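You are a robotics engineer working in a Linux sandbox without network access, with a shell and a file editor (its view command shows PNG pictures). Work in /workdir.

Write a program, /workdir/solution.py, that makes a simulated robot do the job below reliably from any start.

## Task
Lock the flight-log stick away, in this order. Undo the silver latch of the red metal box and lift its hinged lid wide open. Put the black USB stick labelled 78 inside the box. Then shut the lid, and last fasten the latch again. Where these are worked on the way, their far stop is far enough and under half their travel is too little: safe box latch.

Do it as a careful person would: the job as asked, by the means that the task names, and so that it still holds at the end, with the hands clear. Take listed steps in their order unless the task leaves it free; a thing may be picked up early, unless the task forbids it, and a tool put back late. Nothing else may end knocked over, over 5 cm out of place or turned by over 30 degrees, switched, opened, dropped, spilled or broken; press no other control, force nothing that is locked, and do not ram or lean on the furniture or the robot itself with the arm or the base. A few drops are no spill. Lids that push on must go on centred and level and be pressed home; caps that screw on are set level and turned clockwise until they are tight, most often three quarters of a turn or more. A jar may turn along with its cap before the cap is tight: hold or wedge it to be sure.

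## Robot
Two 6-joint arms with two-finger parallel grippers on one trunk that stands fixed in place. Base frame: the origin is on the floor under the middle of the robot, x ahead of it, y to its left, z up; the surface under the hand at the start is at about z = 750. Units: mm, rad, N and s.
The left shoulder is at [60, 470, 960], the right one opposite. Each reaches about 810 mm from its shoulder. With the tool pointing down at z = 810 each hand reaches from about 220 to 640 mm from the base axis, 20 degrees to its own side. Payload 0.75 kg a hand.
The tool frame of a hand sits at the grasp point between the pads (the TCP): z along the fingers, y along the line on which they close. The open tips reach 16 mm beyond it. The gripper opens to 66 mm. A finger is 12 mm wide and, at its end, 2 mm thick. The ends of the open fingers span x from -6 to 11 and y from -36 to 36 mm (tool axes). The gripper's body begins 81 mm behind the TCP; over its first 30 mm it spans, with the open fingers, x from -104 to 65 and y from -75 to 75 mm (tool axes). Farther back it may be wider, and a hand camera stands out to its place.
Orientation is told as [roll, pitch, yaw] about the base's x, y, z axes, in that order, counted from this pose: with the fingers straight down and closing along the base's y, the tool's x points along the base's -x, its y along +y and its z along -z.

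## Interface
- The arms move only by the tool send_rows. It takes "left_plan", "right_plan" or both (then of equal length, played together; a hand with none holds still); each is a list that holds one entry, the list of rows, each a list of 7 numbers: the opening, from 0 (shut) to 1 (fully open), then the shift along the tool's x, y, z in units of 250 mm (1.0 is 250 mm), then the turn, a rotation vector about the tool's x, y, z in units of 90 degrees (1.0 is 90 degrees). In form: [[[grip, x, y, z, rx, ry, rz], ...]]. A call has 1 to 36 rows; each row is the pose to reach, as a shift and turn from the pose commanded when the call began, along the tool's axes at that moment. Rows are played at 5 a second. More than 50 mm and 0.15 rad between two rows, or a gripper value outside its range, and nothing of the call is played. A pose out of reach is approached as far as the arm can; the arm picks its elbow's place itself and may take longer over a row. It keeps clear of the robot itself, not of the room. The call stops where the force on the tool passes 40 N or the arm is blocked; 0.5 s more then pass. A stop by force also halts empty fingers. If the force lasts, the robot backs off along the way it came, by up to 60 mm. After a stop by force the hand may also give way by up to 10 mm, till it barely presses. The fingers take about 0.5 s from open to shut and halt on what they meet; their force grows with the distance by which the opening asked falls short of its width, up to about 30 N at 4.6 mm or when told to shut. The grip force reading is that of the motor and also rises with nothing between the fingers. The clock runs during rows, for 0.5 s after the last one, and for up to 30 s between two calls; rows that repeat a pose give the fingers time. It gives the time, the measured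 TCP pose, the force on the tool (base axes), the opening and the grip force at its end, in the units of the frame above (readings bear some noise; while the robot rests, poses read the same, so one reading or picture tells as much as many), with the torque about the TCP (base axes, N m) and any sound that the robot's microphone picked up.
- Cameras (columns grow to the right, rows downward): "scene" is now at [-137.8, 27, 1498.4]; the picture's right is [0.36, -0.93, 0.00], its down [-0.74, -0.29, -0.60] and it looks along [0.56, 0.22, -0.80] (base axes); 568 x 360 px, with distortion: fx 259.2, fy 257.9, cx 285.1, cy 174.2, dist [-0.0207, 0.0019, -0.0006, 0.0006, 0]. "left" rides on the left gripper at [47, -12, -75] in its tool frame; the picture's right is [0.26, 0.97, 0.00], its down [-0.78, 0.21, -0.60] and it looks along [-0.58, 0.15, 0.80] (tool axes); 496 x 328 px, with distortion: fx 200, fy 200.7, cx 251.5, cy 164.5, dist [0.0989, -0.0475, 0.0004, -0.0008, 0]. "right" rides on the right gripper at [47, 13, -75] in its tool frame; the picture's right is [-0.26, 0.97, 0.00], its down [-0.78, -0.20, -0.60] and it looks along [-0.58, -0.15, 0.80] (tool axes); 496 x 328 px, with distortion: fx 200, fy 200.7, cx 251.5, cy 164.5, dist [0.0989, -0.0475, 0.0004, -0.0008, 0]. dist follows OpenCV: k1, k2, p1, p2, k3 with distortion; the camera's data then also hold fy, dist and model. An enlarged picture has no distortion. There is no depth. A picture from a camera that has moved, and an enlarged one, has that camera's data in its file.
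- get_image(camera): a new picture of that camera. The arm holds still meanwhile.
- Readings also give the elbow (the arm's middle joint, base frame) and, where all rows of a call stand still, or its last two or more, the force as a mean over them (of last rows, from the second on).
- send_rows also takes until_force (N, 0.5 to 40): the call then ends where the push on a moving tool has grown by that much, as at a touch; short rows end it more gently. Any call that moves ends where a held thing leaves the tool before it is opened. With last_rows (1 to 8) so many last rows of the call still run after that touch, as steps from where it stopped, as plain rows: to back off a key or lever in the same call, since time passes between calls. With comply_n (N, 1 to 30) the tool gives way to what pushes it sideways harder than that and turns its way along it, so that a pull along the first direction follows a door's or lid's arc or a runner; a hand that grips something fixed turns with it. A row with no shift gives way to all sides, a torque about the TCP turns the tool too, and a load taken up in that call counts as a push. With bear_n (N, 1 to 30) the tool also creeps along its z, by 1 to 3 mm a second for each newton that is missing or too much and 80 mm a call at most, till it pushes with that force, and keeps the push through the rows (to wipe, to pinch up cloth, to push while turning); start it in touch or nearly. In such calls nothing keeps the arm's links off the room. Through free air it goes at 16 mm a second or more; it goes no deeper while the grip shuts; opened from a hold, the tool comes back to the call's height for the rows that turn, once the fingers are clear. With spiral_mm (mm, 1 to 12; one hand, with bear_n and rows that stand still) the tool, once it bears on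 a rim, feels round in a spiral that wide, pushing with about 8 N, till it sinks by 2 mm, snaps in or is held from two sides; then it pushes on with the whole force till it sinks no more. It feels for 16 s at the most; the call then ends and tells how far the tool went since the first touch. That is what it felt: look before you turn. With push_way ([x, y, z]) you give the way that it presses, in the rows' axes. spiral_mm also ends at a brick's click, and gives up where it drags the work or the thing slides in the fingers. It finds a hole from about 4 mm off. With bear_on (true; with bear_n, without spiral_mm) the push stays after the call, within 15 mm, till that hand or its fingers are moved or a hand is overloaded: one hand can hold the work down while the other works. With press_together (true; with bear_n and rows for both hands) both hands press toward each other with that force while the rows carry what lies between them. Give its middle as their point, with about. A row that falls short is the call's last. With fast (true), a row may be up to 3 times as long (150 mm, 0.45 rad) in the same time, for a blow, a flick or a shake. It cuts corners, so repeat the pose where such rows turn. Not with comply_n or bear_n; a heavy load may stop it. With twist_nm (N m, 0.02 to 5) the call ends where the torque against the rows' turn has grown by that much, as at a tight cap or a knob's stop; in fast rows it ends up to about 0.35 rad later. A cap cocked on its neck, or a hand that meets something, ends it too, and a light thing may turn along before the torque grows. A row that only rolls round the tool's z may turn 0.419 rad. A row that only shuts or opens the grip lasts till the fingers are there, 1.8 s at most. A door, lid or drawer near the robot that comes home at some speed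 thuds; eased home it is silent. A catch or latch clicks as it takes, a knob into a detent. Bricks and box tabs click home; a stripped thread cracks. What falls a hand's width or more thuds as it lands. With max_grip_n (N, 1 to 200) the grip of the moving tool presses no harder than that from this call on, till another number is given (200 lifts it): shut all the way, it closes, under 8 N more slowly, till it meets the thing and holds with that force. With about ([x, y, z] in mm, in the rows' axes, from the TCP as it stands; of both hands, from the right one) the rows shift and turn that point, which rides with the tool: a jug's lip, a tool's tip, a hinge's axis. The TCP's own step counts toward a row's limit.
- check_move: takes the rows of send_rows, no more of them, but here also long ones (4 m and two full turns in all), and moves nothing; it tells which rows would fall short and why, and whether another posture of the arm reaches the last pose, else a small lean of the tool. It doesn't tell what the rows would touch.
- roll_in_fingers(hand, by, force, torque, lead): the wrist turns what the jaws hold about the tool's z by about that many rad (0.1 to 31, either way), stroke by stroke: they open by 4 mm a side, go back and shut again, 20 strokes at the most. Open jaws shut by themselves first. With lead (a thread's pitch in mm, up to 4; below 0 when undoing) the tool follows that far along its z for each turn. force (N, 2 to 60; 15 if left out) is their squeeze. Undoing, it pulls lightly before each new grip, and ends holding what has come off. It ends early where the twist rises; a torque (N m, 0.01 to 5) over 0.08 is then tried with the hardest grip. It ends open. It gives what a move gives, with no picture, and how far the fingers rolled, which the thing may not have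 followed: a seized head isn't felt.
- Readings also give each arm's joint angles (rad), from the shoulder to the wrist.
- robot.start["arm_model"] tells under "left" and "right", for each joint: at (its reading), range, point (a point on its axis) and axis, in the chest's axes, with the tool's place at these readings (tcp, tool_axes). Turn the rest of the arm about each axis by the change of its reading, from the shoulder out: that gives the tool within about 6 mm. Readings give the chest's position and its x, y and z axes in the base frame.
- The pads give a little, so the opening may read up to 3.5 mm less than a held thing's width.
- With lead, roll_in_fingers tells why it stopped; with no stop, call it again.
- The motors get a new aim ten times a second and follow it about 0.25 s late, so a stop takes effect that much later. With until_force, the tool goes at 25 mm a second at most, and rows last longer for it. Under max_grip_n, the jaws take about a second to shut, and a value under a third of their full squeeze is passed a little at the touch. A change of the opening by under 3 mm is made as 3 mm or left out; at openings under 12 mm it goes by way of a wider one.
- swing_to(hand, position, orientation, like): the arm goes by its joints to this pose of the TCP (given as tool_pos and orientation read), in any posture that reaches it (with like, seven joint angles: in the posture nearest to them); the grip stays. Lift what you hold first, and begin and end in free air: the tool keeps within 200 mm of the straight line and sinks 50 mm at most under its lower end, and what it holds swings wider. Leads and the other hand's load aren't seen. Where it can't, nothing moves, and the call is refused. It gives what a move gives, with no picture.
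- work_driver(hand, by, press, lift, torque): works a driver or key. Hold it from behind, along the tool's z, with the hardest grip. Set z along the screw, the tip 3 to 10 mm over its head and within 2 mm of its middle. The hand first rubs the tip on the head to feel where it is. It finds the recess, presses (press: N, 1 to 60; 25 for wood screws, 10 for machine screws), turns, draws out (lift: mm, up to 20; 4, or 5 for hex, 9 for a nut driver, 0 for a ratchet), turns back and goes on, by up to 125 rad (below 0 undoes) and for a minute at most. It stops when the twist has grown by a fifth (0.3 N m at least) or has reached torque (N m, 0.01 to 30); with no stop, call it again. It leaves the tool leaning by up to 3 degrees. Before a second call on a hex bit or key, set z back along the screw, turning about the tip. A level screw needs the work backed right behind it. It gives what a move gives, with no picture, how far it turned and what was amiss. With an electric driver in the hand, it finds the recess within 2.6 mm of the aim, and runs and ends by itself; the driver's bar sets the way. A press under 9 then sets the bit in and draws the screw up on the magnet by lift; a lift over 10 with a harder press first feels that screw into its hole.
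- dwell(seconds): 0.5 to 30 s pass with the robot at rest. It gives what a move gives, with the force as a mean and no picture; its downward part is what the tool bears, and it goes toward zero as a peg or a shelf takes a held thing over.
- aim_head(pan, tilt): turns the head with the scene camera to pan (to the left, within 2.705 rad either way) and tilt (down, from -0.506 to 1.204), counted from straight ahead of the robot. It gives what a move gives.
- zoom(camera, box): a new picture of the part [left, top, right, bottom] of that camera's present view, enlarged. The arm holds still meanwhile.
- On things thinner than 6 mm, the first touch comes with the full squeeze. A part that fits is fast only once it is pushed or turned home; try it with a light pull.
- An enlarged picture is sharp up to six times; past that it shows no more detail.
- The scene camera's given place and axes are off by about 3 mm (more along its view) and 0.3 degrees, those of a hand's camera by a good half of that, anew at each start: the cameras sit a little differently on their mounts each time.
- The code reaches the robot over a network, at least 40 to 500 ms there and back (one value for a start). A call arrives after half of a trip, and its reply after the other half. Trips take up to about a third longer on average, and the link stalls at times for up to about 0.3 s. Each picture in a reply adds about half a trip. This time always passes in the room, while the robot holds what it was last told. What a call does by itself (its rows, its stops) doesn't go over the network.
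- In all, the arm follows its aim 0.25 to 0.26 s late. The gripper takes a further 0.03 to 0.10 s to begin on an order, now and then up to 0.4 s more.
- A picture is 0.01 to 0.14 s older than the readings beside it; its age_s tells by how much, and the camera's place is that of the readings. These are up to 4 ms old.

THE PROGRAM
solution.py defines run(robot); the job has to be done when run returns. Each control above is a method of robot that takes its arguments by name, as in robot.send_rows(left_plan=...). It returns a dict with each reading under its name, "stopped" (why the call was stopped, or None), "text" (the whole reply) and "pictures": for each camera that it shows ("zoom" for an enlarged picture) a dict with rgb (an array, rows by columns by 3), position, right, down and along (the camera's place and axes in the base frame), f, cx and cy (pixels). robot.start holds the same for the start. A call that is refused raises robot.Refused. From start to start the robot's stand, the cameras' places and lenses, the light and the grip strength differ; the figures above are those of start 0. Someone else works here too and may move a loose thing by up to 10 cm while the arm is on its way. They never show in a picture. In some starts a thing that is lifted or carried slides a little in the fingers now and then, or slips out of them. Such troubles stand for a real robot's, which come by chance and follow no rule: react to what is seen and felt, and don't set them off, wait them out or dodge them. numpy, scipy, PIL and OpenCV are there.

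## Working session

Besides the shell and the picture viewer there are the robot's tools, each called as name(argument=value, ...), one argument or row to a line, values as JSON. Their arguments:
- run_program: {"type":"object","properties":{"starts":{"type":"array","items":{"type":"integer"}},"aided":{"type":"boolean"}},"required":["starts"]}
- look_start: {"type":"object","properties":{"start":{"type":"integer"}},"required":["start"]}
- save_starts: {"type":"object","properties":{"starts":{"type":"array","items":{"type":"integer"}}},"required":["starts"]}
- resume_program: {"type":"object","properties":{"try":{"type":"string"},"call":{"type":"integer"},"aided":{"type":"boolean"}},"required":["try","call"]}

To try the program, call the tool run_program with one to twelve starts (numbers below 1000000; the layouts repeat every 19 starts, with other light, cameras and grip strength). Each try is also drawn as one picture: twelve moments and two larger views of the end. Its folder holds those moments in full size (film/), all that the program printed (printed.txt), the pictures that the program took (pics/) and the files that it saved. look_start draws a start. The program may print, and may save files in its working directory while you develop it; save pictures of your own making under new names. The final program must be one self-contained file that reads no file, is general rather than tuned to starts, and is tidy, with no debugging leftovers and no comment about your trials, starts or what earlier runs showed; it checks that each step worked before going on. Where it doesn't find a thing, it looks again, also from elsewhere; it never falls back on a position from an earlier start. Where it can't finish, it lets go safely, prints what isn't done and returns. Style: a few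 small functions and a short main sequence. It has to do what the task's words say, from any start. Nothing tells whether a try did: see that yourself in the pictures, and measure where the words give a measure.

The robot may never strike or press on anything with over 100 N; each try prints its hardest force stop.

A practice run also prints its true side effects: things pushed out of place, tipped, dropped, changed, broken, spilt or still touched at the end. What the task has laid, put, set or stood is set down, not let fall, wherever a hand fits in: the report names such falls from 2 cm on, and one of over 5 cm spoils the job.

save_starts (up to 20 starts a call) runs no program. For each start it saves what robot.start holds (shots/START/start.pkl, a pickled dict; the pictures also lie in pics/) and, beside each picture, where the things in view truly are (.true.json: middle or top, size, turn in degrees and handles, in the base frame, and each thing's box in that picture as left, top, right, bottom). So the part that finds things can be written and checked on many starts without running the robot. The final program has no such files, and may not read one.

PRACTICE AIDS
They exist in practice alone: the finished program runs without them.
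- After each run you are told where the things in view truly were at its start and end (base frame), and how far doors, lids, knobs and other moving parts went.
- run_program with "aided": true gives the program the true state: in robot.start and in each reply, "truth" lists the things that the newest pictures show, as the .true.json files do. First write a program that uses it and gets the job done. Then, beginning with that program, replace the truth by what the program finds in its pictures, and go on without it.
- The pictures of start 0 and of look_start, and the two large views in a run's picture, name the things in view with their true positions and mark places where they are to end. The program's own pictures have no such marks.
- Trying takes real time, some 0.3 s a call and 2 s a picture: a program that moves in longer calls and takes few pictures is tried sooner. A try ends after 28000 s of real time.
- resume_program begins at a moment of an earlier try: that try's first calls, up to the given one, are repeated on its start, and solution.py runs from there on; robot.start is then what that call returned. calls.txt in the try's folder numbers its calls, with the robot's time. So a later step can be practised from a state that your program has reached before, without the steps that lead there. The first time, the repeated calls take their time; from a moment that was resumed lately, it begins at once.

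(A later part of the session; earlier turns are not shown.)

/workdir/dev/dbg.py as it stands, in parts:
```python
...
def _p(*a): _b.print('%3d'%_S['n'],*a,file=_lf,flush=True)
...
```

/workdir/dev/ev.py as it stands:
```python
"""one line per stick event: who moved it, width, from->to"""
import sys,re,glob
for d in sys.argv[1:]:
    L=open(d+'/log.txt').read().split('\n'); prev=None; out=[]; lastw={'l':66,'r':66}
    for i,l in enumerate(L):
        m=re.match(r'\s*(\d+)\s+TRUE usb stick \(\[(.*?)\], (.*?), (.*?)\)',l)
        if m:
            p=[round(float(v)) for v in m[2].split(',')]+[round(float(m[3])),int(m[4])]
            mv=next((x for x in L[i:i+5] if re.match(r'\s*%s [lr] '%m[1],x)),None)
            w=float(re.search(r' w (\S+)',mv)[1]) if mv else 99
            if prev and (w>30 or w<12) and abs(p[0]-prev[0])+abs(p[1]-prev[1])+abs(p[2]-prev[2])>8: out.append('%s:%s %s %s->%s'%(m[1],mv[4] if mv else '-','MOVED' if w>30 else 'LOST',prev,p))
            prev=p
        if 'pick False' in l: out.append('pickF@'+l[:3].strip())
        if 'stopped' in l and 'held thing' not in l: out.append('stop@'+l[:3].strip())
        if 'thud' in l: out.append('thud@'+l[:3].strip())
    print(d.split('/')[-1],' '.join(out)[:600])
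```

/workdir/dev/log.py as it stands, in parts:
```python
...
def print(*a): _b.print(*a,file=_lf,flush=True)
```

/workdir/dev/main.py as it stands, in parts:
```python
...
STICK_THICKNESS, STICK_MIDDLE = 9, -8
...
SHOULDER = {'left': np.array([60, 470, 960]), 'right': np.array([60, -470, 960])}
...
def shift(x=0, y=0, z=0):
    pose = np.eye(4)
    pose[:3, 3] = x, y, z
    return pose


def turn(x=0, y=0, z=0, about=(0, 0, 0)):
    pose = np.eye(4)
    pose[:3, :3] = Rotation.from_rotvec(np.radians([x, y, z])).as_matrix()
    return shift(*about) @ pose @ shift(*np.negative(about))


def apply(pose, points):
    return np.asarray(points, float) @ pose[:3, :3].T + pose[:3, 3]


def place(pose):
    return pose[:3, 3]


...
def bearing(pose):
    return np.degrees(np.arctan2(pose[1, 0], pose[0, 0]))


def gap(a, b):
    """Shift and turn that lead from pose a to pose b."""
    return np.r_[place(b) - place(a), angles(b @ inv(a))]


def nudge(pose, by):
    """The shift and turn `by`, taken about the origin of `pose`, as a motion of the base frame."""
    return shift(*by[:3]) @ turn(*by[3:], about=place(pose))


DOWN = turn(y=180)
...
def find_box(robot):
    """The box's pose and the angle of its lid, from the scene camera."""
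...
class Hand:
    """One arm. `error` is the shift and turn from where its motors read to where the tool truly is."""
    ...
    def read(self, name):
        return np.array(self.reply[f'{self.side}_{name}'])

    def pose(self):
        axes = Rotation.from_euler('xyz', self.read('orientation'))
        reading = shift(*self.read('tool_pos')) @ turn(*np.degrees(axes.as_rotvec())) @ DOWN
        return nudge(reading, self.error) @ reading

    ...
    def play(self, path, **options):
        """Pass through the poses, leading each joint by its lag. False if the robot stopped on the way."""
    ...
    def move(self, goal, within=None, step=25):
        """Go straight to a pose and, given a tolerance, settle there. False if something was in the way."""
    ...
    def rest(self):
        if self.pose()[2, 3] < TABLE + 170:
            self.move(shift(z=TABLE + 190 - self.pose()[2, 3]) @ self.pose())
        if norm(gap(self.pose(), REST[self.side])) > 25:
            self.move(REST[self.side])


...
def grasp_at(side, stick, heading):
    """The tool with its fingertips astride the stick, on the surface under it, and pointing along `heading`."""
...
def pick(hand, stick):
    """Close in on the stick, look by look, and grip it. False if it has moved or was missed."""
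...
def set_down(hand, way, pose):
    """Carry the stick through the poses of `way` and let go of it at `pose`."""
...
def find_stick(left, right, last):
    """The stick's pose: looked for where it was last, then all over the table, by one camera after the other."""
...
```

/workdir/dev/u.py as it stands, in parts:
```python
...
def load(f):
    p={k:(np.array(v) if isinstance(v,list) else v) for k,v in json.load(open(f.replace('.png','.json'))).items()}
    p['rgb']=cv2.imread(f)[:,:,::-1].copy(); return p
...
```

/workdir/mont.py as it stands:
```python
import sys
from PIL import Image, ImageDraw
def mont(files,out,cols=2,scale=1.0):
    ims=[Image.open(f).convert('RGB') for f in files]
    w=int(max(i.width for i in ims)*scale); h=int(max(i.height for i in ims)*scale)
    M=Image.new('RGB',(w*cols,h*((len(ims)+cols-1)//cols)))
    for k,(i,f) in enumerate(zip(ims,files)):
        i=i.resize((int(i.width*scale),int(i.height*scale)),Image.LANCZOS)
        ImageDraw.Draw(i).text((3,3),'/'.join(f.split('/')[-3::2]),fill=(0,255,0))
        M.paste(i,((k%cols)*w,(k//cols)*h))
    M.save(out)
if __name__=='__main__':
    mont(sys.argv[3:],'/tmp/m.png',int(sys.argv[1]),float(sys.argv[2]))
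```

```bash
cd /workdir; python3 dev/ev.py runs/010_* runs/011_* | cut -c1-260; for r in 010_start10 011_start4 011_start14 011_start16; do echo == $r; n=$(grep -n 'held thing' runs/$r/log.txt | head -1 | cut -d: -f1); sed -n "$((n-9)),$((n+2))p" runs/$r/log.txt | cut -c1-150; done
```

```text
010_start1 thud@128
010_start10 97:l LOST [232, -96, 759, 49, 92]->[202, -98, 755, -20, 90]
010_start12 thud@136
010_start2 62:r MOVED [544, -155, 758, -4, 90]->[583, -92, 758, -3, 90] pickF@69 stop@87 stop@88 pickF@94 stop@119 pickF@125 stop@173 thud@205
010_start6 100:l MOVED [295, -108, 755, 50, 90]->[303, -159, 755, 50, 90] 101:- MOVED [303, -159, 755, 50, 90]->[311, -205, 755, 50, 90] pickF@105 pickF@117 pickF@130 pickF@142 pickF@155 pickF@167 pickF@180 pickF@193 pickF@205
010_start9 
011_start11 thud@126
011_start13 58:r MOVED [544, -105, 758, -4, 90]->[581, -68, 758, -3, 90] 59:- MOVED [581, -68, 758, -3, 90]->[594, -55, 758, -3, 90] 61:r MOVED [596, -53, 758, -3, 90]->[606, -45, 758, -4, 90] pickF@63 pickF@82 pickF@99 stop@115 pickF@118 stop@139 stop@140 pic
011_start14 105:l LOST [242, -103, 781, 51, 90]->[194, 18, 755, -44, 90]
011_start15 thud@128
011_start16 100:l LOST [229, -101, 779, 49, 90]->[227, -101, 755, 83, 90] 125:l MOVED [227, -101, 755, 83, 90]->[256, -112, 755, 84, 90] 126:- MOVED [256, -112, 755, 84, 90]->[278, -119, 755, 84, 90] 127:- MOVED [278, -119, 755, 84, 90]->[313, -132, 755, 84, 9
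011_start17 pickF@72 93:r LOST [549, -155, 758, -4, 90]->[558, -155, 758, -1, 90] pickF@98 119:r LOST [558, -155, 758, -1, 90]->[567, -155, 758, -1, 90] pickF@124 147:r LOST [566, -156, 758, -8, 90]->[575, -156, 758, -7, 90] pickF@152 pickF@180 pickF@206 thud@
011_start18 thud@129
011_start3 77:r MOVED [291, -114, 762, 49, 86]->[290, -116, 755, 42, 90] 93:l MOVED [290, -116, 755, 42, 90]->[263, -160, 755, 42, 90] 94:l MOVED [263, -160, 755, 42, 90]->[248, -184, 755, 42, 90] pickF@101 pickF@113 pickF@125 pickF@138 pickF@151 pickF@164 pic
011_start4 98:l LOST [236, -61, 765, 49, 91]->[240, -55, 755, 77, 90] thud@158
011_start5 thud@133
011_start7 59:r MOVED [544, -105, 758, -4, 90]->[593, -86, 758, 8, 90] 60:- MOVED [593, -86, 758, 8, 90]->[603, -82, 758, 11, 90] pickF@64 stop@80 pickF@83 stop@99 pickF@102 pickF@123 pickF@144 pickF@165 pickF@186 pickF@207 pickF@228 pickF@249
011_start8 thud@132
== 010_start10
 92     true_up [-0.3 10.3 -2.3  2.2 -1.5  0.2] (0.0s)
 93 l 105.8 n2 [ 238. -106.  783.] e [-0.5 -1.1  1.4] 0.6 F [-8 24  4] w 43.9 
 94 l 107.2 n4 [ 239. -110.  771.] e [ 0.3 -2.   7.3] 0.4 F [-10  31  12] w 44.5 
 95       TRUE usb stick ([238.0, -115.0, 755.0], 49.0, 90)
 95 l 109.6 n3 [ 241. -112.  769.] e [ 2.1 -2.2 -1.6] 0.6 F [0 5 8] w 20.2 
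 96       TRUE usb stick ([232.0, -96.0, 759.0], 49.0, 92)
 96 l 110.8 n3 [235. -94. 773.] e [ -3.8   9.8 -20.6] 2.6 F [  6 -16  -8] w 20.1 
 96     pick True (0.1s)
 97       TRUE usb stick ([202.0, -98.0, 755.0], -20.0, 90)
 97 l 113.0 n6 [237. -84. 847.] e [ -0.9  -4.5 -30. ] 0.2 F [-1  3 -1] w 0.0 stopped in row 5 (left hand): the held thing left the tool; the commanded
 98 l 114.5 n3 [237. -85. 847.] e [ 0.5 -1.   0. ] 0.3 F [  5 -14   2] w 36.0 
 99 l 115.7 n3 [234. -76. 864.] e [ -3.8   4.1 -20.6] 2.3 F [-1  1 -9] w 36.0 
== 011_start4
 92     true_up [-4.4  2.4 -1.3  0.4  0.3  0.7] (0.0s)
 93 l 123.4 n2 [239. -67. 783.] e [ 2.4 -0.4  1.6] 0.6 F [-3 11  6] w 43.8 
 94 l 124.3 n1 [237. -67. 780.] e [ 0.4  0.1 -1.1] 0.2 F [-7 20  2] w 43.8 
 95 l 125.7 n3 [237. -72. 771.] e [ 0.2 -2.   7. ] 0.7 F [-8 24 12] w 44.1 
 96       TRUE usb stick ([242.0, -71.0, 755.0], 49.0, 90)
 96 l 127.6 n3 [239. -72. 769.] e [ 1.6 -0.2 -1.8] 0.4 F [-3 11 10] w 20.3 
 97       TRUE usb stick ([236.0, -61.0, 765.0], 49.0, 91)
 97 l 128.9 n3 [233. -62. 779.] e [ -4.    3.9 -14.2] 1.2 F [  8 -20  -7] w 19.9 
 98       TRUE usb stick ([240.0, -55.0, 755.0], 77.0, 90)
 98 l 130.8 n2 [239. -69. 799.] e [ 1.8 -2.4  6. ] 0.2 F [ 2 -4  1] w 0.0 stopped in row 2 (left hand): the held thing left the tool; the commanded po
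 98     pick True (0.1s)
 99 l 132.7 n6 [231. -41. 882.] e [ -4.    5.  -19.4] 1.9 F [-1  0 -8] w 0.0 
== 011_start14
100 l 130.4 n1 [ 241. -103.  782.] e [-0.3 -1.   0.4] 0.4 F [-3 12 -4] w 43.8 
101 l 132.0 n4 [ 241. -106.  768.] e [ 0.1 -1.   4.6] 0.4 F [-10  26   8] w 43.9 
102 l 134.1 n3 [ 243. -107.  767.] e [ 1.2 -0.5 -1.3] 0.2 F [-2  8  6] w 20.3 
103       TRUE usb stick ([241.0, -100.0, 766.0], 51.0, 90)
103 l 135.4 n3 [239. -98. 778.] e [ -2.4   3.6 -14.9] 1.2 F [  8 -25  -8] w 20.2 
104       TRUE usb stick ([242.0, -103.0, 781.0], 51.0, 90)
104 l 136.6 n2 [ 240. -100.  794.] e [-1.   1.2  0.2] 0.6 F [ 0  0 -9] w 20.2 
104     pick True (0.1s)
105       TRUE usb stick ([194.0, 18.0, 755.0], -44.0, 90)
105 l 139.1 n6 [238. -76. 898.] e [2.1 2.6 1.8] 0.6 F [-1  3 -1] w 0.0 stopped in row 6 (left hand): the held thing left the tool; the commanded pose 
106 l 140.7 n3 [238. -76. 898.] e [-0.4 -0.1  0. ] 0.2 F [-2  4 -1] w 36.0 
107 l 142.0 n3 [235. -70. 916.] e [ -2.3   0.4 -19.7] 1.7 F [ 0 -1 -8] w 36.0 
== 011_start16
 96 l 126.1 n3 [ 236. -105.  771.] e [ 0.2 -0.9  7.1] 0.4 F [-10  31  12] w 44.4 
 97       TRUE usb stick ([231.0, -108.0, 755.0], 48.0, 90)
 97 l 128.0 n3 [ 237. -107.  769.] e [ 1.1 -1.4 -1.8] 0.3 F [-4 15  8] w 20.0 
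 98       TRUE usb stick ([227.0, -96.0, 764.0], 49.0, 91)
 98 l 129.4 n3 [233. -96. 778.] e [ -2.9   5.  -15.1] 1.4 F [  9 -26  -7] w 20.0 
 99       TRUE usb stick ([229.0, -101.0, 779.0], 49.0, 90)
 99 l 130.5 n2 [ 235. -100.  794.] e [-0.6  0.7  0.3] 0.3 F [-2  1 -8] w 20.8 
 99     pick True (0.1s)
100       TRUE usb stick ([227.0, -101.0, 755.0], 83.0, 90)
100 l 131.6 n6 [ 236. -100.  803.] e [  2.  -21.7 -94.7] 0.9 F [0 1 2] w 0.0 stopped in row 1 (left hand): the held thing left the tool; the commanded
101 l 133.1 n3 [235. -99. 803.] e [-0.5  0.5 -0.1] 0.4 F [-7 17  1] w 36.0 
102 l 134.4 n3 [233. -88. 817.] e [ -2.3   5.6 -23.8] 2.1 F [  8 -26  -5] w 36.0 
```

```bash
cd /workdir
cat > dev/s2.py <<'E'

def _main(robot):
    left,right=Hand(robot,'left'),Hand(robot,'right'); right.rest()
    stick=find_stick(left,right,None); box,_=find_box(robot)
    assert pick(right,stick)
    err=right.error
    st=box @ shift(-50, -385, -100 + STICK_THICKNESS) @ turn(z=100); beside=grasp_at('right',st,100)
    set_down(right,[shift(-70,-35,0)@right.pose(),shift(0,0,25)@beside],beside)
    right.move(shift(z=30)@right.pose())
    S=shift(640,-100,0)@turn(z=-45)
    def T(u,v,z,h,lean): return shift(*apply(S,(u,v,z)))@turn(z=h-180)@turn(y=lean)@DOWN@shift(z=-16)
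    right.move(T(0,-160,790,45,38))
    for op,h,z,us in ((0,45,760,(-30,-15,0,15,30,45,60)),(66,45,768,(-20,-5,10,25)),(0,70,760,(-40,-15,10,35,60)),(0,25,760,(0,20,40))):
        right.opening=op
        for u in us:
            d=np.radians(h-45); 
            right.move(T(u+90*np.sin(d),-90*np.cos(d),z,h,39),within=2)
            goal=T(u-30*np.sin(d),30*np.cos(d),z,h,39); start=right.pose(); way=gap(start,goal)
            ok=right.play([nudge(start,way*k/20)@start for k in range(1,21)],until_force=10)
            _p('PROBE',op,h,u,'tips',apply(inv(S)@right.pose(),(0,0,16)),'F',right.read('wrist_force'),right.reply['stopped'])
            right.move(T(u+90*np.sin(d),-90*np.cos(d),z,h,39))
    right.move(T(0,-260,820,45,38)); right.rest()
E
cat dev/main.py dev/dbg.py dev/s2.py > solution.py; python3 -c "
import pickle;s=pickle.load(open('shots/0/start.pkl','rb'));print(s['arm_model']['right']['range'])"
```

```text
[[-3.05433, 3.05433], [-1.81514, 1.22173], [0.0, 0.0], [0.03491, 3.10669], [-3.05433, 3.05433], [-1.8326, 2.19911], [-3.05433, 3.05433]]
```

run_program(
  starts=[0],
  aided=true,
)

```text
start 0: the program ran to its end; ended at 186 s after 128 calls; force stops 5, the hardest at 40 N; side effects: none; picture: runs/013_start0/film.png
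truly, at the start (base frame, mm): safe box latch middle [277.0, 80.0, 861.0], turned to 0.0 degrees (shut 0.0, open 90.0); safe box lid middle [368.0, 170.0, 853.0], turned to -0.0 degrees (shut 0.0, open 100.0); usb stick middle [594.0, -155.0, 758.0], turned -4.0 degrees; battery safe box middle [359.0, 170.0, 802.0], turned -90.0 degrees; propeller nut middle [409.0, -53.0, 907.0], turned -90.0 degrees; aisle side heavy motor middle [409.0, -53.0, 860.0], turned to -0.0 degrees (shut 0.0, open 360.0); aisle side propeller middle [601.0, -540.0, 870.0], turned -90.0 degrees; aisle side small motor middle [607.0, -556.0, 857.0], turned to 0.0 degrees (shut 0.0, open 360.0)
truly, at the end (base frame, mm): safe box latch middle [277.0, 80.0, 861.0], turned to 0.0 degrees (shut 0.0, open 90.0); safe box lid middle [368.0, 170.0, 853.0], turned to -0.0 degrees (shut 0.0, open 100.0); usb stick middle [313.0, -215.0, 755.0], turned 12.0 degrees; microfibre cloth middle [353.0, 598.0, 753.0], its own corners [[239.0, 694.0, 753.0], [254.0, 490.0, 753.0], [460.0, 505.0, 753.0], [444.0, 709.0, 754.0]], 100% lying open; aisle side propeller middle [601.0, -540.0, 870.0], turned -90.0 degrees; battery safe box middle [359.0, 170.0, 802.0], turned -90.0 degrees; aisle side small motor middle [607.0, -556.0, 857.0], turned to -0.0 degrees (shut 0.0, open 360.0)
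truly, parts that move: safe box latch turns from 0 (shut) to 90 (open) degrees: 0 at the start, 0 to 0 on the way, 0 at the end; safe box lid turns from 0 (shut) to 100 (open) degrees: -0 at the start, -0 to -0 on the way, -0 at the end; aisle side heavy motor turns from 0 (shut) to 360 (open) degrees: -0 at the start, -0 to -0 on the way, -0 at the end; aisle side small motor turns from 0 (shut) to 360 (open) degrees: 0 at the start, 0 to 0 on the way, -0 at the end; outer whip aerial turns from 0 (shut) to 75 (open) degrees: -0 at the start, -0.3 to -0 on the way, -0.3 at the end; inner whip aerial turns from 0 (shut) to 75 (open) degrees: -0 at the start, -0.5 to -0 on the way, -0.5 at the end; inner heavy motor turns from 0 (shut) to 360 (open) degrees: -0 at the start, -0 to -0 on the way, -0 at the end; receiver band button slides from 0 (shut) to 1 (open) mm: -0 at the start, -0 to -0 on the way, -0 at the end
```

```bash
cd /workdir; grep PROBE runs/013_start0/log.txt | cut -c1-150
```

```text
 38 PROBE 0 45 -30 tips [-29.6 -84.5 764.1] F [ 8.3  4.3 -1.9] stopped in row 2 (right hand): the force on the tool changed by as much as was asked; t
 43 PROBE 0 45 -15 tips [-17.7   2.6 751.7] F [17.3 10.5 -4. ] stopped in row 18 (right hand): the force on the tool changed by as much as was asked; 
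 47 PROBE 0 45 0 tips [ -0.6   2.1 751.9] F [23.4 13.7 -5. ] stopped in row 17 (right hand): the force on the tool changed by as much as was asked; th
 51 PROBE 0 45 15 tips [ 15.7 -23.8 756.2] F [13.3  6.5 -3. ] stopped in row 13 (right hand): the force on the tool passed its limit at 40 N (the read
 55 PROBE 0 45 30 tips [ 33.2 -22.7 756.6] F [-1.6 -1.4  1.5] stopped in row 13 (right hand): the force on the tool passed its limit at 40 N (the read
 60 PROBE 0 45 45 tips [ 42.  -86.9 755.5] F [13.9  5.5 -3.5] stopped in row 2 (right hand): the force on the tool changed by as much as was asked; th
 64 PROBE 0 45 60 tips [ 60.3 -37.  755.1] F [10.7  4.4 -1.8] stopped in row 11 (right hand): the force on the tool changed by as much as was asked; t
 68 PROBE 66 45 -20 tips [-22.6 -82.2 774.9] F [ 7.2  4.8 -2.4] stopped in row 2 (right hand): the force on the tool changed by as much as was asked; 
 74 PROBE 66 45 -5 tips [ -7.3  -5.8 763.8] F [-10.2  -5.3   0.2] stopped in row 16 (right hand): the force on the tool changed by as much as was aske
 79 PROBE 66 45 10 tips [  9.3 -90.7 765.9] F [ 8.6  3.9 -1.3] stopped in row 2 (right hand): the force on the tool changed by as much as was asked; t
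 85 PROBE 66 45 25 tips [ 26.9 -39.5 766.1] F [-3.8 -2.6  3.5] stopped in row 10 (right hand): the force on the tool passed its limit at 40 N (the rea
 89 PROBE 0 70 -40 tips [-44.5   5.9 755.8] F [26.  13.8 -4. ] stopped in row 18 (right hand): the force on the tool changed by as much as was asked; 
 93 PROBE 0 70 -15 tips [-19.5   2.5 756.1] F [28.8 15.6 -4.2] stopped in row 17 (right hand): the force on the tool changed by as much as was asked; 
 97 PROBE 0 70 10 tips [ 24.1 -29.5 757.8] F [11.7  4.2 -1.3] stopped in row 12 (right hand): the force on the tool passed its limit at 40 N (the read
101 PROBE 0 70 35 tips [ 52.  -37.1 757.9] F [-12.8  -4.3   1.5] stopped in row 10 (right hand): the force on the tool changed by as much as was asked
106 PROBE 0 70 60 tips [ 73.5 -31.  758.3] F [-17.8  -4.2   3.6] stopped in row 12 (right hand): the force on the tool changed by as much as was asked
112 PROBE 0 25 0 tips [-16.9 -82.  763.3] F [ 9.3  4.8 -1.1] stopped in row 2 (right hand): the force on the tool changed by as much as was asked; the
118 PROBE 0 25 20 tips [ -9.5 -83.8 760.7] F [10.7  3.5 -1.6] stopped in row 2 (right hand): the force on the tool changed by as much as was asked; th
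124 PROBE 0 25 40 tips [ 19.4 -63.8 760.1] F [14.5  5.3 -4.5] stopped in row 6 (right hand): the force on the tool changed by as much as was asked; th
```

```bash
cd /workdir
python3 - <<'E'
import pickle,sys; sys.path.insert(0,'dev')
from main import *
np.set_printoptions(suppress=True,precision=0,linewidth=200)
log=pickle.load(open('runs/013_start0/log.pkl','rb'))
for i in (12,20,26,43,47,55,64,89,97,106,112,118,124):
    r=log[i][2]
    if 'right_tool_pos' not in r: continue
    T=turn(*np.degrees(Rotation.from_euler('xyz',r['right_orientation']).as_rotvec()))@DOWN
    z=T[:3,2]; print(i,np.array(r['right_tool_pos']),'head %.0f lean %.0f'%(np.degrees(np.arctan2(z[1],z[0])),np.degrees(np.arccos(-z[2]))),np.degrees(r['right_joint angles']),np.array(r['right_elbow']))
print(log[0][2]['arm_model']['right'])
E
cat dev/kin.py
```

```text
26 [ 513. -225.  792.] head 59 lean 37 [ 20.  34.   0. 105.  66.  25.  83.] [ 264. -396. 1176.]
43 [616. -90. 762.] head 49 lean 38 [ 31.  60.   0.  57.  24.  28. 149.] [ 308. -320. 1057.]
47 [ 628. -102.  762.] head 49 lean 38 [ 29.  61.   0.  56.  26.  29. 146.] [ 314. -327. 1053.]
55 [ 634. -143.  766.] head 49 lean 38 [ 25.  57.   0.  62.  31.  29. 137.] [ 317. -348. 1072.]
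64 [ 643. -173.  765.] head 49 lean 38 [ 22.  57.   0.  63.  35.  30. 131.] [ 323. -363. 1074.]
89 [603. -71. 766.] head 74 lean 40 [ 28.  66.   0.  45.  40.  46. 116.] [ 322. -327. 1027.]
97 [ 627. -144.  768.] head 74 lean 40 [ 21.  63.   0.  50.  43.  49. 107.] [ 335. -365. 1041.]
106 [ 660. -180.  768.] head 75 lean 39 [ 17.  70.   0.  35.  39.  58. 110.] [ 350. -384. 1004.]
112 [ 555. -148.  773.] head 35 lean 39 [ 32.  43.   0.  91.  12.   7. 172.] [ 270. -336. 1137.]
118 [ 559. -155.  770.] head 34 lean 39 [ 32.  44.   0.  90.  12.   7. 174.] [ 273. -338. 1136.]
124 [ 593. -161.  770.] head 33 lean 38 [ 30.  48.   0.  82.   9.  12. 175.] [ 288. -341. 1118.]
{'at': [0.00122, -0.33615, 0.0, 1.58458, 0.00105, 1.90066, 0.00209], 'range': [[-3.05433, 3.05433], [-1.81514, 1.22173], [0.0, 0.0], [0.03491, 3.10669], [-3.05433, 3.05433], [-1.8326, 2.19911], [-3.05433, 3.05433]], 'point': [[60.0, -470.0, -48.1], [60.0, -470.0, 0.0], [60.0, -470.0, 0.0], [17.3, -470.1, 302.9], [207.0, -469.8, 366.2], [301.8, -469.7, 397.9], [301.0, -469.6, 293.1]], 'axis': [[0.0, 0.0, 1.0], [-0.0013, 1.0, 0.0], [0.0, 0.0, 0.0], [-0.0013, 1.0, 0.0], [0.9485, 0.0012, 0.3167], [-0.0016, 1.0, 0.001], [-0.0076, 0.001, -1.0]], 'slides': [False, False, False, False, False, False, False], 'tcp': [300.4, -469.5, 198.1], 'tool_axes': [[-1.0, 0.0013, 0.0068], [0.0013, 1.0, 0.001], [-0.0068, 0.001, -1.0]]}
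import numpy as np
from scipy.spatial.transform import Rotation as Rot
J6=[0,1,3,4,5,6]
def fk(m,q,chest=np.array([0,0,960.])):
    R=np.eye(3); t=np.zeros(3); ax=[];pt=[]
    for j in J6:
        a=np.array(m['axis'][j]); p=np.array(m['point'][j])
        ax.append(R@a); pt.append(R@p+t)
        S=Rot.from_rotvec(a*(q[j]-m['at'][j])).as_matrix()
        t=R@(p-S@p)+t; R=R@S
    tcp=R@m['tcp']+t; Rt=R@np.array(m['tool_axes']).T
    Jm=np.array([np.r_[np.cross(a,tcp-p),a] for a,p in zip(ax,pt)]).T
    return tcp+chest,Rt,Jm
```

```bash
cd /workdir; awk '$1>=76 && $1<=96' runs/011_start17/log.txt | cut -c1-130;  awk '$1>=58 && $1<=72' runs/011_start17/log.txt | cut -c1-130 | head -16
```

```text
 76     find_label [ 548.9 -147.5  761.    85.3] (0.5s)
 79     fit [ 0.3 28.  -0.7] 0.70
 79     fit [ 0.  0. -0.] 0.70
 79     find_box [318.5 172.6 850.   -0.7] lid 100.0 (0.1s)
 80 r 104.7 n23 [ 326. -244.  887.] e [ 4.8 -3.4 -1. ] 1.6 F [4 0 6] w 44.2 
 81 r 106.6 n6 [ 439. -194.  855.] e [-2.  -1.3 -3.2] 0.4 F [-13  -6   2] w 44.2 
 82 r 107.5 n1 [ 442. -192.  857.] e [ 0.5 -0.  -1.5] 0.2 F [-11  -5   0] w 44.2 
 84     find_label [ 548.9 -147.3  761.    86. ] (0.0s)
 84     true_up [-3.1  3.3 -8.9  0.3 -0.2 -0.2] (0.0s)
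 85 r 109.2 n3 [ 489. -198.  818.] e [-2.1  1.8 -0.1] 0.4 F [-14  -5   4] w 44.2 
 87     find_label [ 549.8 -147.7  761.    85.4] (0.0s)
 87     true_up [ -4.5   4.4 -10.6   0.1  -0.9  -0.4] (0.0s)
 88 r 111.0 n2 [ 531. -197.  793.] e [ 0.8 -1.2 -0.9] 0.2 F [-16  -6   5] w 44.2 
 90     find_label [ 548.3 -148.3  761.    85.3] (0.0s)
 90     true_up [-3.9  5.1 -9.6 -0.2 -0.5 -0.5] (0.0s)
 91 r 112.5 n2 [ 536. -187.  781.] e [0.1 1.3 0.3] 0.4 F [-14  -7   6] w 44.2 
 92 r 113.8 n3 [ 542. -180.  767.] e [ 0.7 -0.2  0.6] 0.2 F [-13  -7   8] w 44.2 
 93       TRUE usb stick ([558.0, -155.0, 758.0], -1.0, 90)
 93 r 116.4 n3 [ 543. -176.  768.] e [1.2 4.5 0.7] 0.9 F [-8 -2  6] w 0.0 
 94 r 118.7 n3 [ 543. -175.  768.] e [0.2 0.5 0.6] 0.3 F [5 1 0] w 43.8 
 95 r 119.8 n2 [ 528. -199.  787.] e [-1.6 -3.5 -7.3] 1.2 F [ 15   7 -11] w 43.8 
 96 r 120.9 n2 [ 491. -201.  819.] e [ 0.3 -1.   0.6] 0.3 F [14  5 -8] w 43.8 
 58     find_label [ 551.4 -149.4  761.    85.8] (0.0s)
 58     true_up [-1.6  1.6 -6.6  0.4  0.6  0.5] (0.0s)
 59 r 76.5 n3 [ 486. -201.  820.] e [-0.6 -0.1  1.5] 0.4 F [-13  -5   4] w 44.0 
 61     find_label [ 545.4 -148.4  761.    86.2] (0.0s)
 61     true_up [-3.6  3.5 -9.9 -0.1 -0.8  0.2] (0.0s)
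 62 r 78.0 n2 [ 525. -195.  793.] e [-1.1  1.8 -0.9] 0.3 F [-15  -6   4] w 44.0 
 64     find_label [ 543.8 -149.4  761.    86.1] (0.0s)
 64     true_up [-3.4  4.8 -9.  -0.7 -0.6  0. ] (0.0s)
 65 r 79.5 n2 [ 532. -189.  780.] e [ 0.9 -0.2 -1.3] 0.5 F [-13  -5   6] w 44.0 
 66 r 80.8 n3 [ 536. -181.  766.] e [-0.5  0.5  0.1] 0.4 F [-13  -7   8] w 44.0 
 67       TRUE usb stick ([549.0, -155.0, 758.0], -4.0, 90)
 67 r 82.6 n3 [ 538. -176.  769.] e [1.5 4.2 2.1] 0.7 F [-1  0  4] w 0.0 
 68 r 84.7 n3 [ 538. -177.  769.] e [ 0.6 -1.   0. ] 0.1 F [3 0 0] w 44.2 
 69 r 85.8 n2 [ 524. -201.  786.] e [-1.5 -4.5 -7.5] 1.1 F [ 15   6 -10] w 44.2 
 70 r 86.8 n2 [ 486. -200.  818.] e [-1.1  1.3  0. ] 0.1 F [15  5 -6] w 44.2 
 71 r 88.1 n3 [ 436. -195.  859.] e [-0.5 -1.6  0.9] 0.2 F [15  6 -6] w 44.2 
```

```bash
cd /workdir; cp dev/main.py dev/main_v1.py; cat > dev/p2.py <<'E'
import sys,time; sys.path.insert(0,'dev')
from main_v1 import *
OPENING=56
HAND = [((-7, -32, -5), (11, 32, 16)), ((-13, -46, -35), (15, 46, -5)), ((-20, -62, -81), (20, 62, -35)),
        ((-30, -75, -110), (30, 75, -81)), ((-104, -22, -135), (-30, 22, -86)), ((35, -28, -98), (65, 28, -66)),
        ((-35, -35, -240), (35, 35, -110))]
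HAND_POINTS = np.vstack([list(itertools.product(*np.linspace(low, high, 5).T)) for low, high in HAND])
PLATFORM = [((-500, -700, 790), (181, 700, 818))]
BOX_WALLS = [((-87, -142, -100), (-83, 142, 0)), ((83, -142, -100), (120, 142, 175)), ((-85, -142, -100), (85, -138, 0)),
             ((-85, 138, -100), (85, 142, 0)), ((-110, -120, -20), (-85, -80, 23)),
             ((40, -236, -45), (290, -195, 5)), ((295, -560, -100), (380, -385, 80))]
DRONE = shift(270, -270, -100) @ turn(z=-45)
DRONE_PARTS = [((0, 0, 50), (74, 90, 95)), ((27, -15, 58), (42, 0, 72)), ((12, -10, 110), (74, 90, 190)), ((33, -42, 122), (70, 0, 160)),
               ((44, -70, 128), (58, -42, 165)), ((36, -150, 180), (56, -70, 290)), ((9, -210, 300), (65, -154, 355)),
               ((-230, -164, 50), (-163, -97, 135)),((-204,-138,135),(-189,-123,161))]
def clearance(points, blocks):
    low, high = np.array(blocks).transpose(1, 0, 2)
    beyond = np.maximum(low - points[:, None], points[:, None] - high)
    return (norm(beyond.clip(0), axis=2) + beyond.max(2).clip(None, 0)).min()
def tool_at(tips, yaw, lean):
    return shift(*tips) @ turn(z=yaw) @ turn(y=lean) @ DOWN @ shift(z=-16)
def room(pose,desk,backs=(0,40,115)):
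    pts=np.vstack([apply(pose@shift(z=-b),HAND_POINTS) for b in backs])
    return min(clearance(pts,PLATFORM),clearance(apply(inv(desk),pts),BOX_WALLS),clearance(apply(inv(desk@DRONE),pts),DRONE_PARTS))
def options(stick,sides=('left','right')):
    axis=bearing(stick)
    for flip,skew in itertools.product((0,180),range(-84,85,14)):
        yaw=(axis+flip+skew+180)%360-180; near=1 if flip==0 else -1
        for side,lean in (('left',0),('left',-14),('left',-28),('left',14),('right',38),('right',26)):
            if side not in sides: continue
            if abs(skew)<45:
                along=near*(0.45*lean)*(1-abs(skew)/56)
                yield side,tool_at(apply(stick,(-8+along,0,-9+0.1*abs(lean))),yaw,lean),0,(16 if side=='left' else 9)-0.1*abs(skew)-0.1*abs(lean-(38 if side=='right' else 0)),(yaw,skew,lean)
            if lean==38:
                for along,finger in itertools.product((-26,-8,10),(-1,1)):
                    yield side,tool_at(apply(stick,(along,0,4)),yaw,lean)@shift(y=finger*29),1,0,(yaw,along,finger)
def plan(stick,desk,sides=('left','right')):
    out=[]
    for side,pose,drag,score,info in options(stick,sides):
        w=apply(pose,(0,0,-200))-SHOULDER[side]; reach=norm(w); j6=np.degrees(np.arctan2(w[1],w[0]))-info[0]
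        if reach>590 or abs(j6)>170 or abs(info[0])>170: continue
        score-=0.3*max(reach-550,0)
        out.append([score,side,pose,drag,info,reach])
    out.sort(key=lambda o:-o[0]); best=None
    for o in out:
        if best and o[0]+14<=best[0]: break
        c=room(o[2],desk); s=o[0]+min(c,14)
        if not best or s>best[0]: best=(s,o[1][0]+'gd'[o[3]],np.round(o[4]).astype(int),round(c),round(o[5]))
    return best
D={'L0':shift(370,170,850),'L1':shift(320,220,850),'L2':shift(320,170,850)}
def show(b): return '%s%4d/%3d/%3d:%3d'%(b[1],*b[2],min(99,b[3])) if b else ' '*18
if __name__=='__main__':
  for name,ax in (('L0',86),('L2',86)):
    desk=D[name]; c=place(desk)[:2]+(224,-319); print(name); t=time.time()
    for dx in (90,60,30,0,-30,-60):
        print('%4d'%dx,' | '.join(show(plan(shift(c[0]+dx,c[1]+dy,762)@turn(z=ax),desk) if np.hypot(dx,dy)<110 else None) for dy in (90,60,30,0,-30,-60)))
    for d,a in (((39,63),87),((50,50),87),((59,23),101),((-52,70),78)): print(d,plan(shift(*(c+d),762)@turn(z=a),desk))
    print(time.time()-t)
E
python3 dev/p2.py
```

```text
L0
  90                    | rd-136/-26/ -1:-22 | rd-136/-26/ -1:-13 | rd-136/ -8/ -1:-14 | rd 156/ -8/  1: -9 | rd 156/ 10/  1:-14
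  60 rg-136/-42/ 38:-19 | rd-136/-26/ -1: -7 | rd-136/ -8/ -1: -4 | rd 170/ -8/  1: -5 | rd 156/-26/  1: -2 | rd-136/-26/ -1:  1
  30 rd-136/-26/  1: -8 | rg-136/-42/ 38: -6 | rd 170/-26/  1: 11 | rd 170/ -8/  1:  9 | rd 156/ -8/  1:  6 | rg-136/-42/ 38: 10
   0 rg-122/-28/ 38:-10 | rg-122/-28/ 38:  1 | rg-136/-42/ 38: 14 | rd 170/-26/  1: 19 | rg-108/-14/ 38: 12 | rg-122/-28/ 38: 21
 -30 rd-136/-26/  1:  3 | rd-136/-26/  1: 15 | rg-122/-28/ 38: 15 | rg-122/-28/ 38: 13 | rg -94/  0/ 38: 12 | rg -94/  0/ 38: 30
 -60 rg-108/-14/ 38: -1 | rg-122/-28/ 38: 20 | rg-108/-14/ 38: 19 | rg -94/  0/ 38: 13 | rg -94/  0/ 38: 19 | rg -94/  0/ 38: 38
(39, 63) (np.float64(-1.4216458538846668), 'rg', array([-135,  -42,   38]), -5, 554)
(50, 50) (np.float64(-4.289791732273443), 'rd', array([-135,  -26,   -1]), -4, 542)
(59, 23) (np.float64(-6.709465046715877), 'rd', array([-135,   -8,   -1]), -7, 548)
(-52, 70) (14.0, 'rd', array([-130,  -26,    1]), 15, 481)
3.176736831665039
L2
  90                    | rg-136/-42/ 38:-20 | rd-136/-26/ -1:-13 | rd 156/-26/  1:-12 | rd 142/-26/  1: -6 | rd 156/ 10/  1:-14
  60 rg-122/-28/ 38:-17 | rd-136/-26/ -1: -7 | rd 156/-26/  1: -4 | rd 156/-26/  1: -5 | rd 142/-26/  1:  0 | rd-136/-26/ -1:  1
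  30 rd-136/-26/  1: -8 | rg-136/-42/ 38: -6 | rd 170/-26/  1: 11 | rd 170/ -8/  1:  9 | rd 156/ -8/  1:  6 | rg-136/-42/ 38: 10
   0 rg-122/-28/ 38:-10 | rg-122/-28/ 38:  1 | rg-136/-42/ 38: 14 | rd 170/-26/  1: 19 | rg-108/-14/ 38: 12 | rg-122/-28/ 38: 21
 -30 rg-122/-28/ 38: -4 | rd-136/-26/  1: 15 | rg-122/-28/ 38: 15 | rg-122/-28/ 38: 13 | rg -94/  0/ 38: 12 | rg -94/  0/ 38: 30
 -60 rg-108/-14/ 38: -1 | rg-122/-28/ 38: 20 | rg-108/-14/ 38: 19 | rg -94/  0/ 38: 13 | rg -94/  0/ 38: 19 | rg -94/  0/ 38: 38
(39, 63) (np.float64(-0.19761376598692681), 'rg', array([-135,  -42,   38]), -5, 512)
(50, 50) (np.float64(-4.289791732273443), 'rd', array([-135,  -26,   -1]), -4, 499)
(59, 23) (np.float64(-6.286788740724944), 'rd', array([-135,   10,   -1]), -6, 511)
(-52, 70) (14.0, 'rd', array([-130,  -26,    1]), 15, 439)
5.036428213119507
```

```bash
cd /workdir; python3 - <<'E'
s=open('dev/p2.py').read()
a=s.index('BOX_WALLS ='); b=s.index('def clearance')
s=s[:a]+'''BOX_WALLS = [((-87, -142, -100), (-83, 142, 0)), ((83, -142, -100), (120, 142, 175)), ((-85, -142, -100), (85, -138, 0)),
             ((-85, 138, -100), (85, 142, 0)), ((-110, -120, -20), (-85, -80, 23)),
             ((40, -236, -45), (290, -195, 5)), ((298, -560, -100), (380, -385, -17)),((330, -560, -17), (350, -400, 80))]
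DRONE = shift(270, -270, -100) @ turn(z=-45)
DRONE_PARTS = [((0, 0, 50), (74, 90, 95)), ((27, -15, 58), (42, 0, 72)), ((25, -10, 95), (74, 90, 190)), ((33, -42, 122), (70, 0, 160)),
               ((-230, -164, 50), (-163, -97, 135)),((-204,-138,135),(-189,-123,161))]
STALK=DRONE@shift(52,-49,134)@turn(x=35)
STALK_PARTS=[((-15,-7,-5),(7,7,205)),((-43,-28,205),(13,28,262))]
'''+s[b:]
s=s.replace("DRONE_PARTS))\ndef options","DRONE_PARTS),clearance(apply(inv(desk@STALK),pts),STALK_PARTS))\ndef options").replace("(along,0,4)","(along,0,2)").replace("(('L0',86),('L2',86))","(('L1',86),)")
open('dev/p2.py','w').write(s)
E
python3 dev/p2.py; cat > dev/p3.py <<'E'
from p2 import *
for name,desk in D.items():
    res=[]
    for x in range(240,311,10):
        for dy in range(-320,-219,15):
            for h in (110,125,140,155):
                y=desk[1,3]+dy; st=shift(x,y,759)@turn(z=h)
                r=room(tool_at(apply(st,(-25,0,-5)),h-180,38),desk,(0,40))
                if r<10: continue
                b=plan(st,desk,('left',))
                if b: res.append((round(min(b[0],r+12),1),x,dy,h,round(r),show(b),b[4]))
    res.sort(key=lambda r:(-r[0],-r[1])); print(name)
    for x in range(240,311,10):
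        print('  ',[r for r in res if r[1]==x][:2])
E
cd dev; sed -i "s#sys.path.insert(0,'dev')#sys.path.insert(0,'/workdir/dev')#" p2.py; python3 p3.py | sed 's/np.float64//g'
```

```text
L1
  90                    | rd-108/-26/ -1:-19 | rd-136/-26/ -1:-14 | rd-136/-26/ -1: -9 | rd-136/ 10/ -1:-11 | rd 156/ 10/  1:-13
  60 rg-122/-28/ 38:-17 | rd-108/-26/ -1: -7 | rg-122/-28/ 38:-11 | rd-122/-26/ -1:  1 | rd-136/-26/ -1:  4 | rd 170/-26/  1:  7
  30 rg-108/-14/ 38:-17 | rg-108/-14/ 38: -5 | rd 170/-26/  1: 12 | rg-136/-42/ 38: 11 | rg-136/-42/ 38: 13 | rg-136/-42/ 38: 13
   0 rg-122/-28/ 38: -8 | rg-122/-28/ 38:  8 | rg-122/-28/ 38: 13 | rg-108/-14/ 38: 21 | rg-108/-14/ 38: 21 | rg-108/-14/ 38: 21
 -30 rd-122/-26/  1:  4 | rg-122/-28/ 38: 20 | rg-108/-14/ 38: 22 | rg -94/  0/ 38: 31 | rg -94/  0/ 38: 35 | rg -94/  0/ 38: 35
 -60 rg-108/-14/ 38:  8 | rg-108/-14/ 38: 26 | rg -94/  0/ 38: 28 | rg -94/  0/ 38: 45 | rg -94/  0/ 38: 61 | rg -94/  0/ 38: 65
(39, 63) (np.float64(-3.3813876797566316), 'rg', array([-121,  -28,   38]), -10, 547)
(50, 50) (np.float64(-5.735096722201433), 'rd', array([-121,  -26,   -1]), -6, 530)
(59, 23) (np.float64(-5.4696290632283535), 'rd', array([-121,   -8,   -1]), -5, 535)
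(-52, 70) (21.6, 'rg', array([-116,  -14,   38]), 20, 478)
3.0372612476348877
L0
   [((22.0), 240, -230, 125, 28, 'lg -27/ 28/  0: 14', 567), ((20.5), 240, -230, 110, 15, 'lg -28/ 42/  0: 14', 568)]
   [((22.4), 250, -230, 125, 20, 'lg -41/ 14/  0: 15', 571), ((21.5), 250, -245, 110, 25, 'lg-112/-42/-14: 11', 545)]
   [(27.2, 260, -260, 110, 35, 'lg -84/-14/-14: 15', 547), (25.8, 260, -260, 125, 34, 'lg -83/-28/-14: 16', 548)]
   [(28.6, 270, -260, 110, 45, 'lg -70/  0/-14: 19', 548), (28.6, 270, -260, 125, 27, 'lg -55/  0/-14: 18', 549)]
   [((28.3), 280, -260, 110, 41, 'lg -70/  0/-14: 14', 551), ((27.8), 280, -260, 125, 20, 'lg -55/  0/-14: 16', 553)]
   [((27.1), 290, -305, 110, 65, 'lg -70/  0/-28: 14', 542), ((27.1), 290, -290, 110, 58, 'lg -70/  0/-28: 14', 528)]
   [(27.2, 300, -305, 125, 43, 'lg -55/  0/-28: 15', 549), (27.2, 300, -290, 125, 29, 'lg -55/  0/-28: 14', 534)]
   [((26.6), 310, -305, 125, 40, 'lg -55/  0/-28: 14', 552), ((25.7), 310, -290, 125, 26, 'lg -41/ 14/-28: 18', 550)]
L1
   [((25.8), 240, -245, 110, 15, 'lg -28/ 42/  0: 14', 535), ((24.5), 240, -260, 125, 13, 'lg -27/ 28/  0: 11', 549)]
   [((23.7), 250, -245, 110, 17, 'lg -28/ 42/  0: 12', 538), ((20.0), 250, -275, 125, 17, 'lg -13/ 42/  0: 13', 566)]
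   [((22.6), 260, -305, 140, 17, 'lg -54/-14/-14:  9', 543), ((22.4), 260, -305, 125, 40, 'lg -55/  0/-14:  8', 541)]
   [((26.0), 270, -320, 125, 49, 'lg -55/  0/-14: 14', 559), ((24.2), 270, -320, 110, 45, 'lg -56/ 14/-14: 14', 560)]
   [((23.4), 280, -320, 140, 29, 'lg -40/  0/-14: 15', 567), ((21.7), 280, -320, 125, 47, 'lg -41/ 14/-14: 16', 568)]
   [((19.6), 290, -320, 125, 47, 'lg -41/ 14/-28:  8', 525), ((19.1), 290, -320, 110, 64, 'lg -42/ 28/-28:  9', 527)]
   [((20.2), 300, -320, 125, 49, 'lg -27/ 28/-28: 10', 547), ((19.8), 300, -320, 110, 62, 'lg -28/ 42/-28: 11', 549)]
   [((18.1), 310, -320, 140, 28, 'lg -12/ 28/-28: 17', 571), ((16.2), 310, -320, 125, 49, 'lg -13/ 42/-28: 17', 573)]
L2
   [((16.2), 240, -245, 110, 15, 'lg -28/ 42/  0: 14', 582), ((13.6), 240, -230, 110, 13, 'lg -28/ 42/  0:  7', 568)]
   [((13.1), 250, -245, 110, 17, 'lg -28/ 42/  0: 12', 585), ((12.6), 250, -275, 110, 25, 'lg -70/  0/-14:  0', 555)]
   [((14.1), 260, -320, 110, 35, 'lg -70/  0/-28:  1', 546), ((14.1), 260, -305, 110, 35, 'lg -70/  0/-28:  1', 532)]
   [((16.5), 270, -305, 110, 45, 'lg -56/ 14/-28:  5', 542), ((15.2), 270, -305, 125, 35, 'lg -55/  0/-28:  2', 539)]
   [((17.4), 280, -320, 125, 47, 'lg -55/  0/-28:  6', 557), ((15.0), 280, -320, 140, 29, 'lg -54/-14/-28:  6', 560)]
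   [((12.7), 290, -320, 125, 47, 'lg -41/ 14/-28:  8', 573), ((12.1), 290, -320, 140, 28, 'lg -40/  0/-28:  5', 572)]
   [((10.9), 300, -260, 110, 11, 'lg -28/ 42/-28:  2', 539), ((9.6), 300, -320, 140, 27, 'lg -40/  0/-28:  4', 574)]
   [((3.8), 310, -260, 110, 12, 'lg -28/ 42/-28: -5', 542), ((1.9), 310, -275, 125, 14, 'lg -27/ 28/-28: -7', 554)]
```

```bash
cd /workdir
cat > dev/p4.py <<'E'
from p2 import *
def both(x,y,z,h,lam=-28,d=33):
    st=shift(x,y,z)@turn(z=h)
    R=tool_at(apply(st,(0,0,4)),h-180,38); L=tool_at(apply(st,(d,0,-1)),h-180,lam)
    return R,L
for lam in (-22,-28,-34):
  for d in (20,26,33,40):
    R,L=both(0,0,0,0,lam,d)
    P=np.vstack([list(itertools.product(*np.linspace(a,b,9).T)) for a,b in HAND])
    print(lam,d,'body %.0f'%clearance(apply(inv(R)@L,P[729*3:]),HAND[3:]),'all %.0f'%clearance(apply(inv(R)@L,P),HAND),end=' | ')
  print()
for z in (775,790,805):
    res=[]
    for x in range(250,321,10):
        for y in range(-200,-119,10):
            for h in (115,125,135,145,155):
                R,L=both(x,y,z,h); reach=norm(apply(L,(0,0,-200))-SHOULDER['left'])
                if reach>552: continue
                c=[(round(room(R,d,(0,40))),round(room(L,d,(0,40,115)))) for d in D.values()]
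                res.append((int(np.min(c)),x,y,h,round(reach),c))
    print(z,*sorted(res,reverse=True)[:3],sep='\n  ')
E
cd dev; python3 p4.py
```

```text
-22 20 body -5 all -5 | -22 26 body -2 all -2 | -22 33 body -1 all -1 | -22 40 body -0 all -0 | 
-28 20 body 2 all 2 | -28 26 body 4 all 4 | -28 33 body 9 all 9 | -28 40 body 14 all 14 | 
-34 20 body 13 all 9 | -34 26 body 17 all 14 | -34 33 body 23 all 20 | -34 40 body 28 all 27 | 
775
  (10, 290, -170, 125, 552, [(67, 11), (69, 11), (47, 10)])
  (4, 290, -160, 125, 542, [(59, 11), (69, 11), (38, 4)])
  (3, 280, -170, 115, 543, [(51, 9), (51, 9), (51, 3)])
790
  (10, 290, -170, 125, 552, [(67, 17), (72, 17), (47, 10)])
  (9, 290, -150, 135, 542, [(44, 13), (40, 13), (22, 9)])
  (9, 280, -160, 125, 540, [(62, 9), (62, 9), (41, 9)])
805
  (22, 280, -150, 135, 541, [(51, 22), (38, 22), (23, 22)])
  (22, 280, -160, 135, 550, [(59, 22), (44, 22), (27, 22)])
  (21, 280, -140, 135, 531, [(44, 22), (33, 22), (21, 21)])
```

```bash
cd /workdir; sed -i 's/lam=-28,d=33/lam=-34,d=33/; s/for z in (775,790,805)/for z in (790,805,820)/; s/range(-200,-119,10)/range(-220,-139,10)/' dev/p4.py; (cd dev; python3 p4.py | tail -12); ls runs/010_start10/pics | tail -30 | grep png | tr '\n' ' '; ls runs/011_start14/pics | tail -30 | grep png| tr '\n' ' '; ls runs/011_start14/film
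```

```text
790
  (10, 290, -170, 125, 533, [(67, 10), (72, 10), (47, 10)])
  (10, 290, -180, 125, 543, [(72, 10), (72, 10), (52, 10)])
  (10, 280, -190, 115, 543, [(57, 10), (57, 10), (57, 10)])
805
  (18, 290, -160, 135, 536, [(52, 18), (38, 18), (18, 18)])
  (18, 290, -170, 135, 545, [(60, 18), (44, 18), (21, 18)])
  (17, 280, -140, 135, 514, [(44, 17), (33, 17), (21, 17)])
820
  (30, 280, -190, 125, 551, [(69, 30), (69, 30), (54, 30)])
  (28, 280, -180, 125, 542, [(69, 30), (69, 30), (48, 28)])
  (25, 280, -160, 125, 522, [(69, 30), (67, 30), (40, 25)])
142_zoom.png 146_left.png 147_zoom.png 148_left.png 149_zoom.png 150_left.png 151_zoom.png 152_left.png 153_zoom.png 154_left.png 155_zoom.png 156_left.png 157_zoom.png 158_left.png 160_zoom.png 153_zoom.png 157_left.png 158_zoom.png 159_left.png 160_zoom.png 161_left.png 162_zoom.png 163_left.png 164_zoom.png 165_left.png 166_zoom.png 167_left.png 169_zoom.png 170_left.png 171_zoom.png 00_0s.png
01_13s.png
02_31s.png
03_43s.png
04_64s.png
05_72s.png
06_88s.png
07_107s.png
08_116s.png
09_137s.png
10_157s.png
11_180s.png
```

```bash
cd /workdir; ls runs/010_start10/pics | grep right.png | tr '\n' ' '; ls runs/011_start14/pics | grep right.png | tr '\n' ' '; python3 mont.py 2 1.3 runs/010_start10/pics/146_left.png runs/011_start14/pics/157_left.png $(ls runs/010_start10/pics/1*_right.png | head -1) $(ls runs/011_start14/pics/1*_right.png | head -1)
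```

```text
000_right.png 063_right.png 067_right.png 071_right.png 129_right.png 131_right.png 133_right.png 135_right.png 137_right.png 139_right.png 141_right.png 000_right.png 068_right.png 075_right.png 079_right.png 140_right.png 142_right.png 144_right.png 146_right.png 148_right.png 150_right.png 152_right.png 
```

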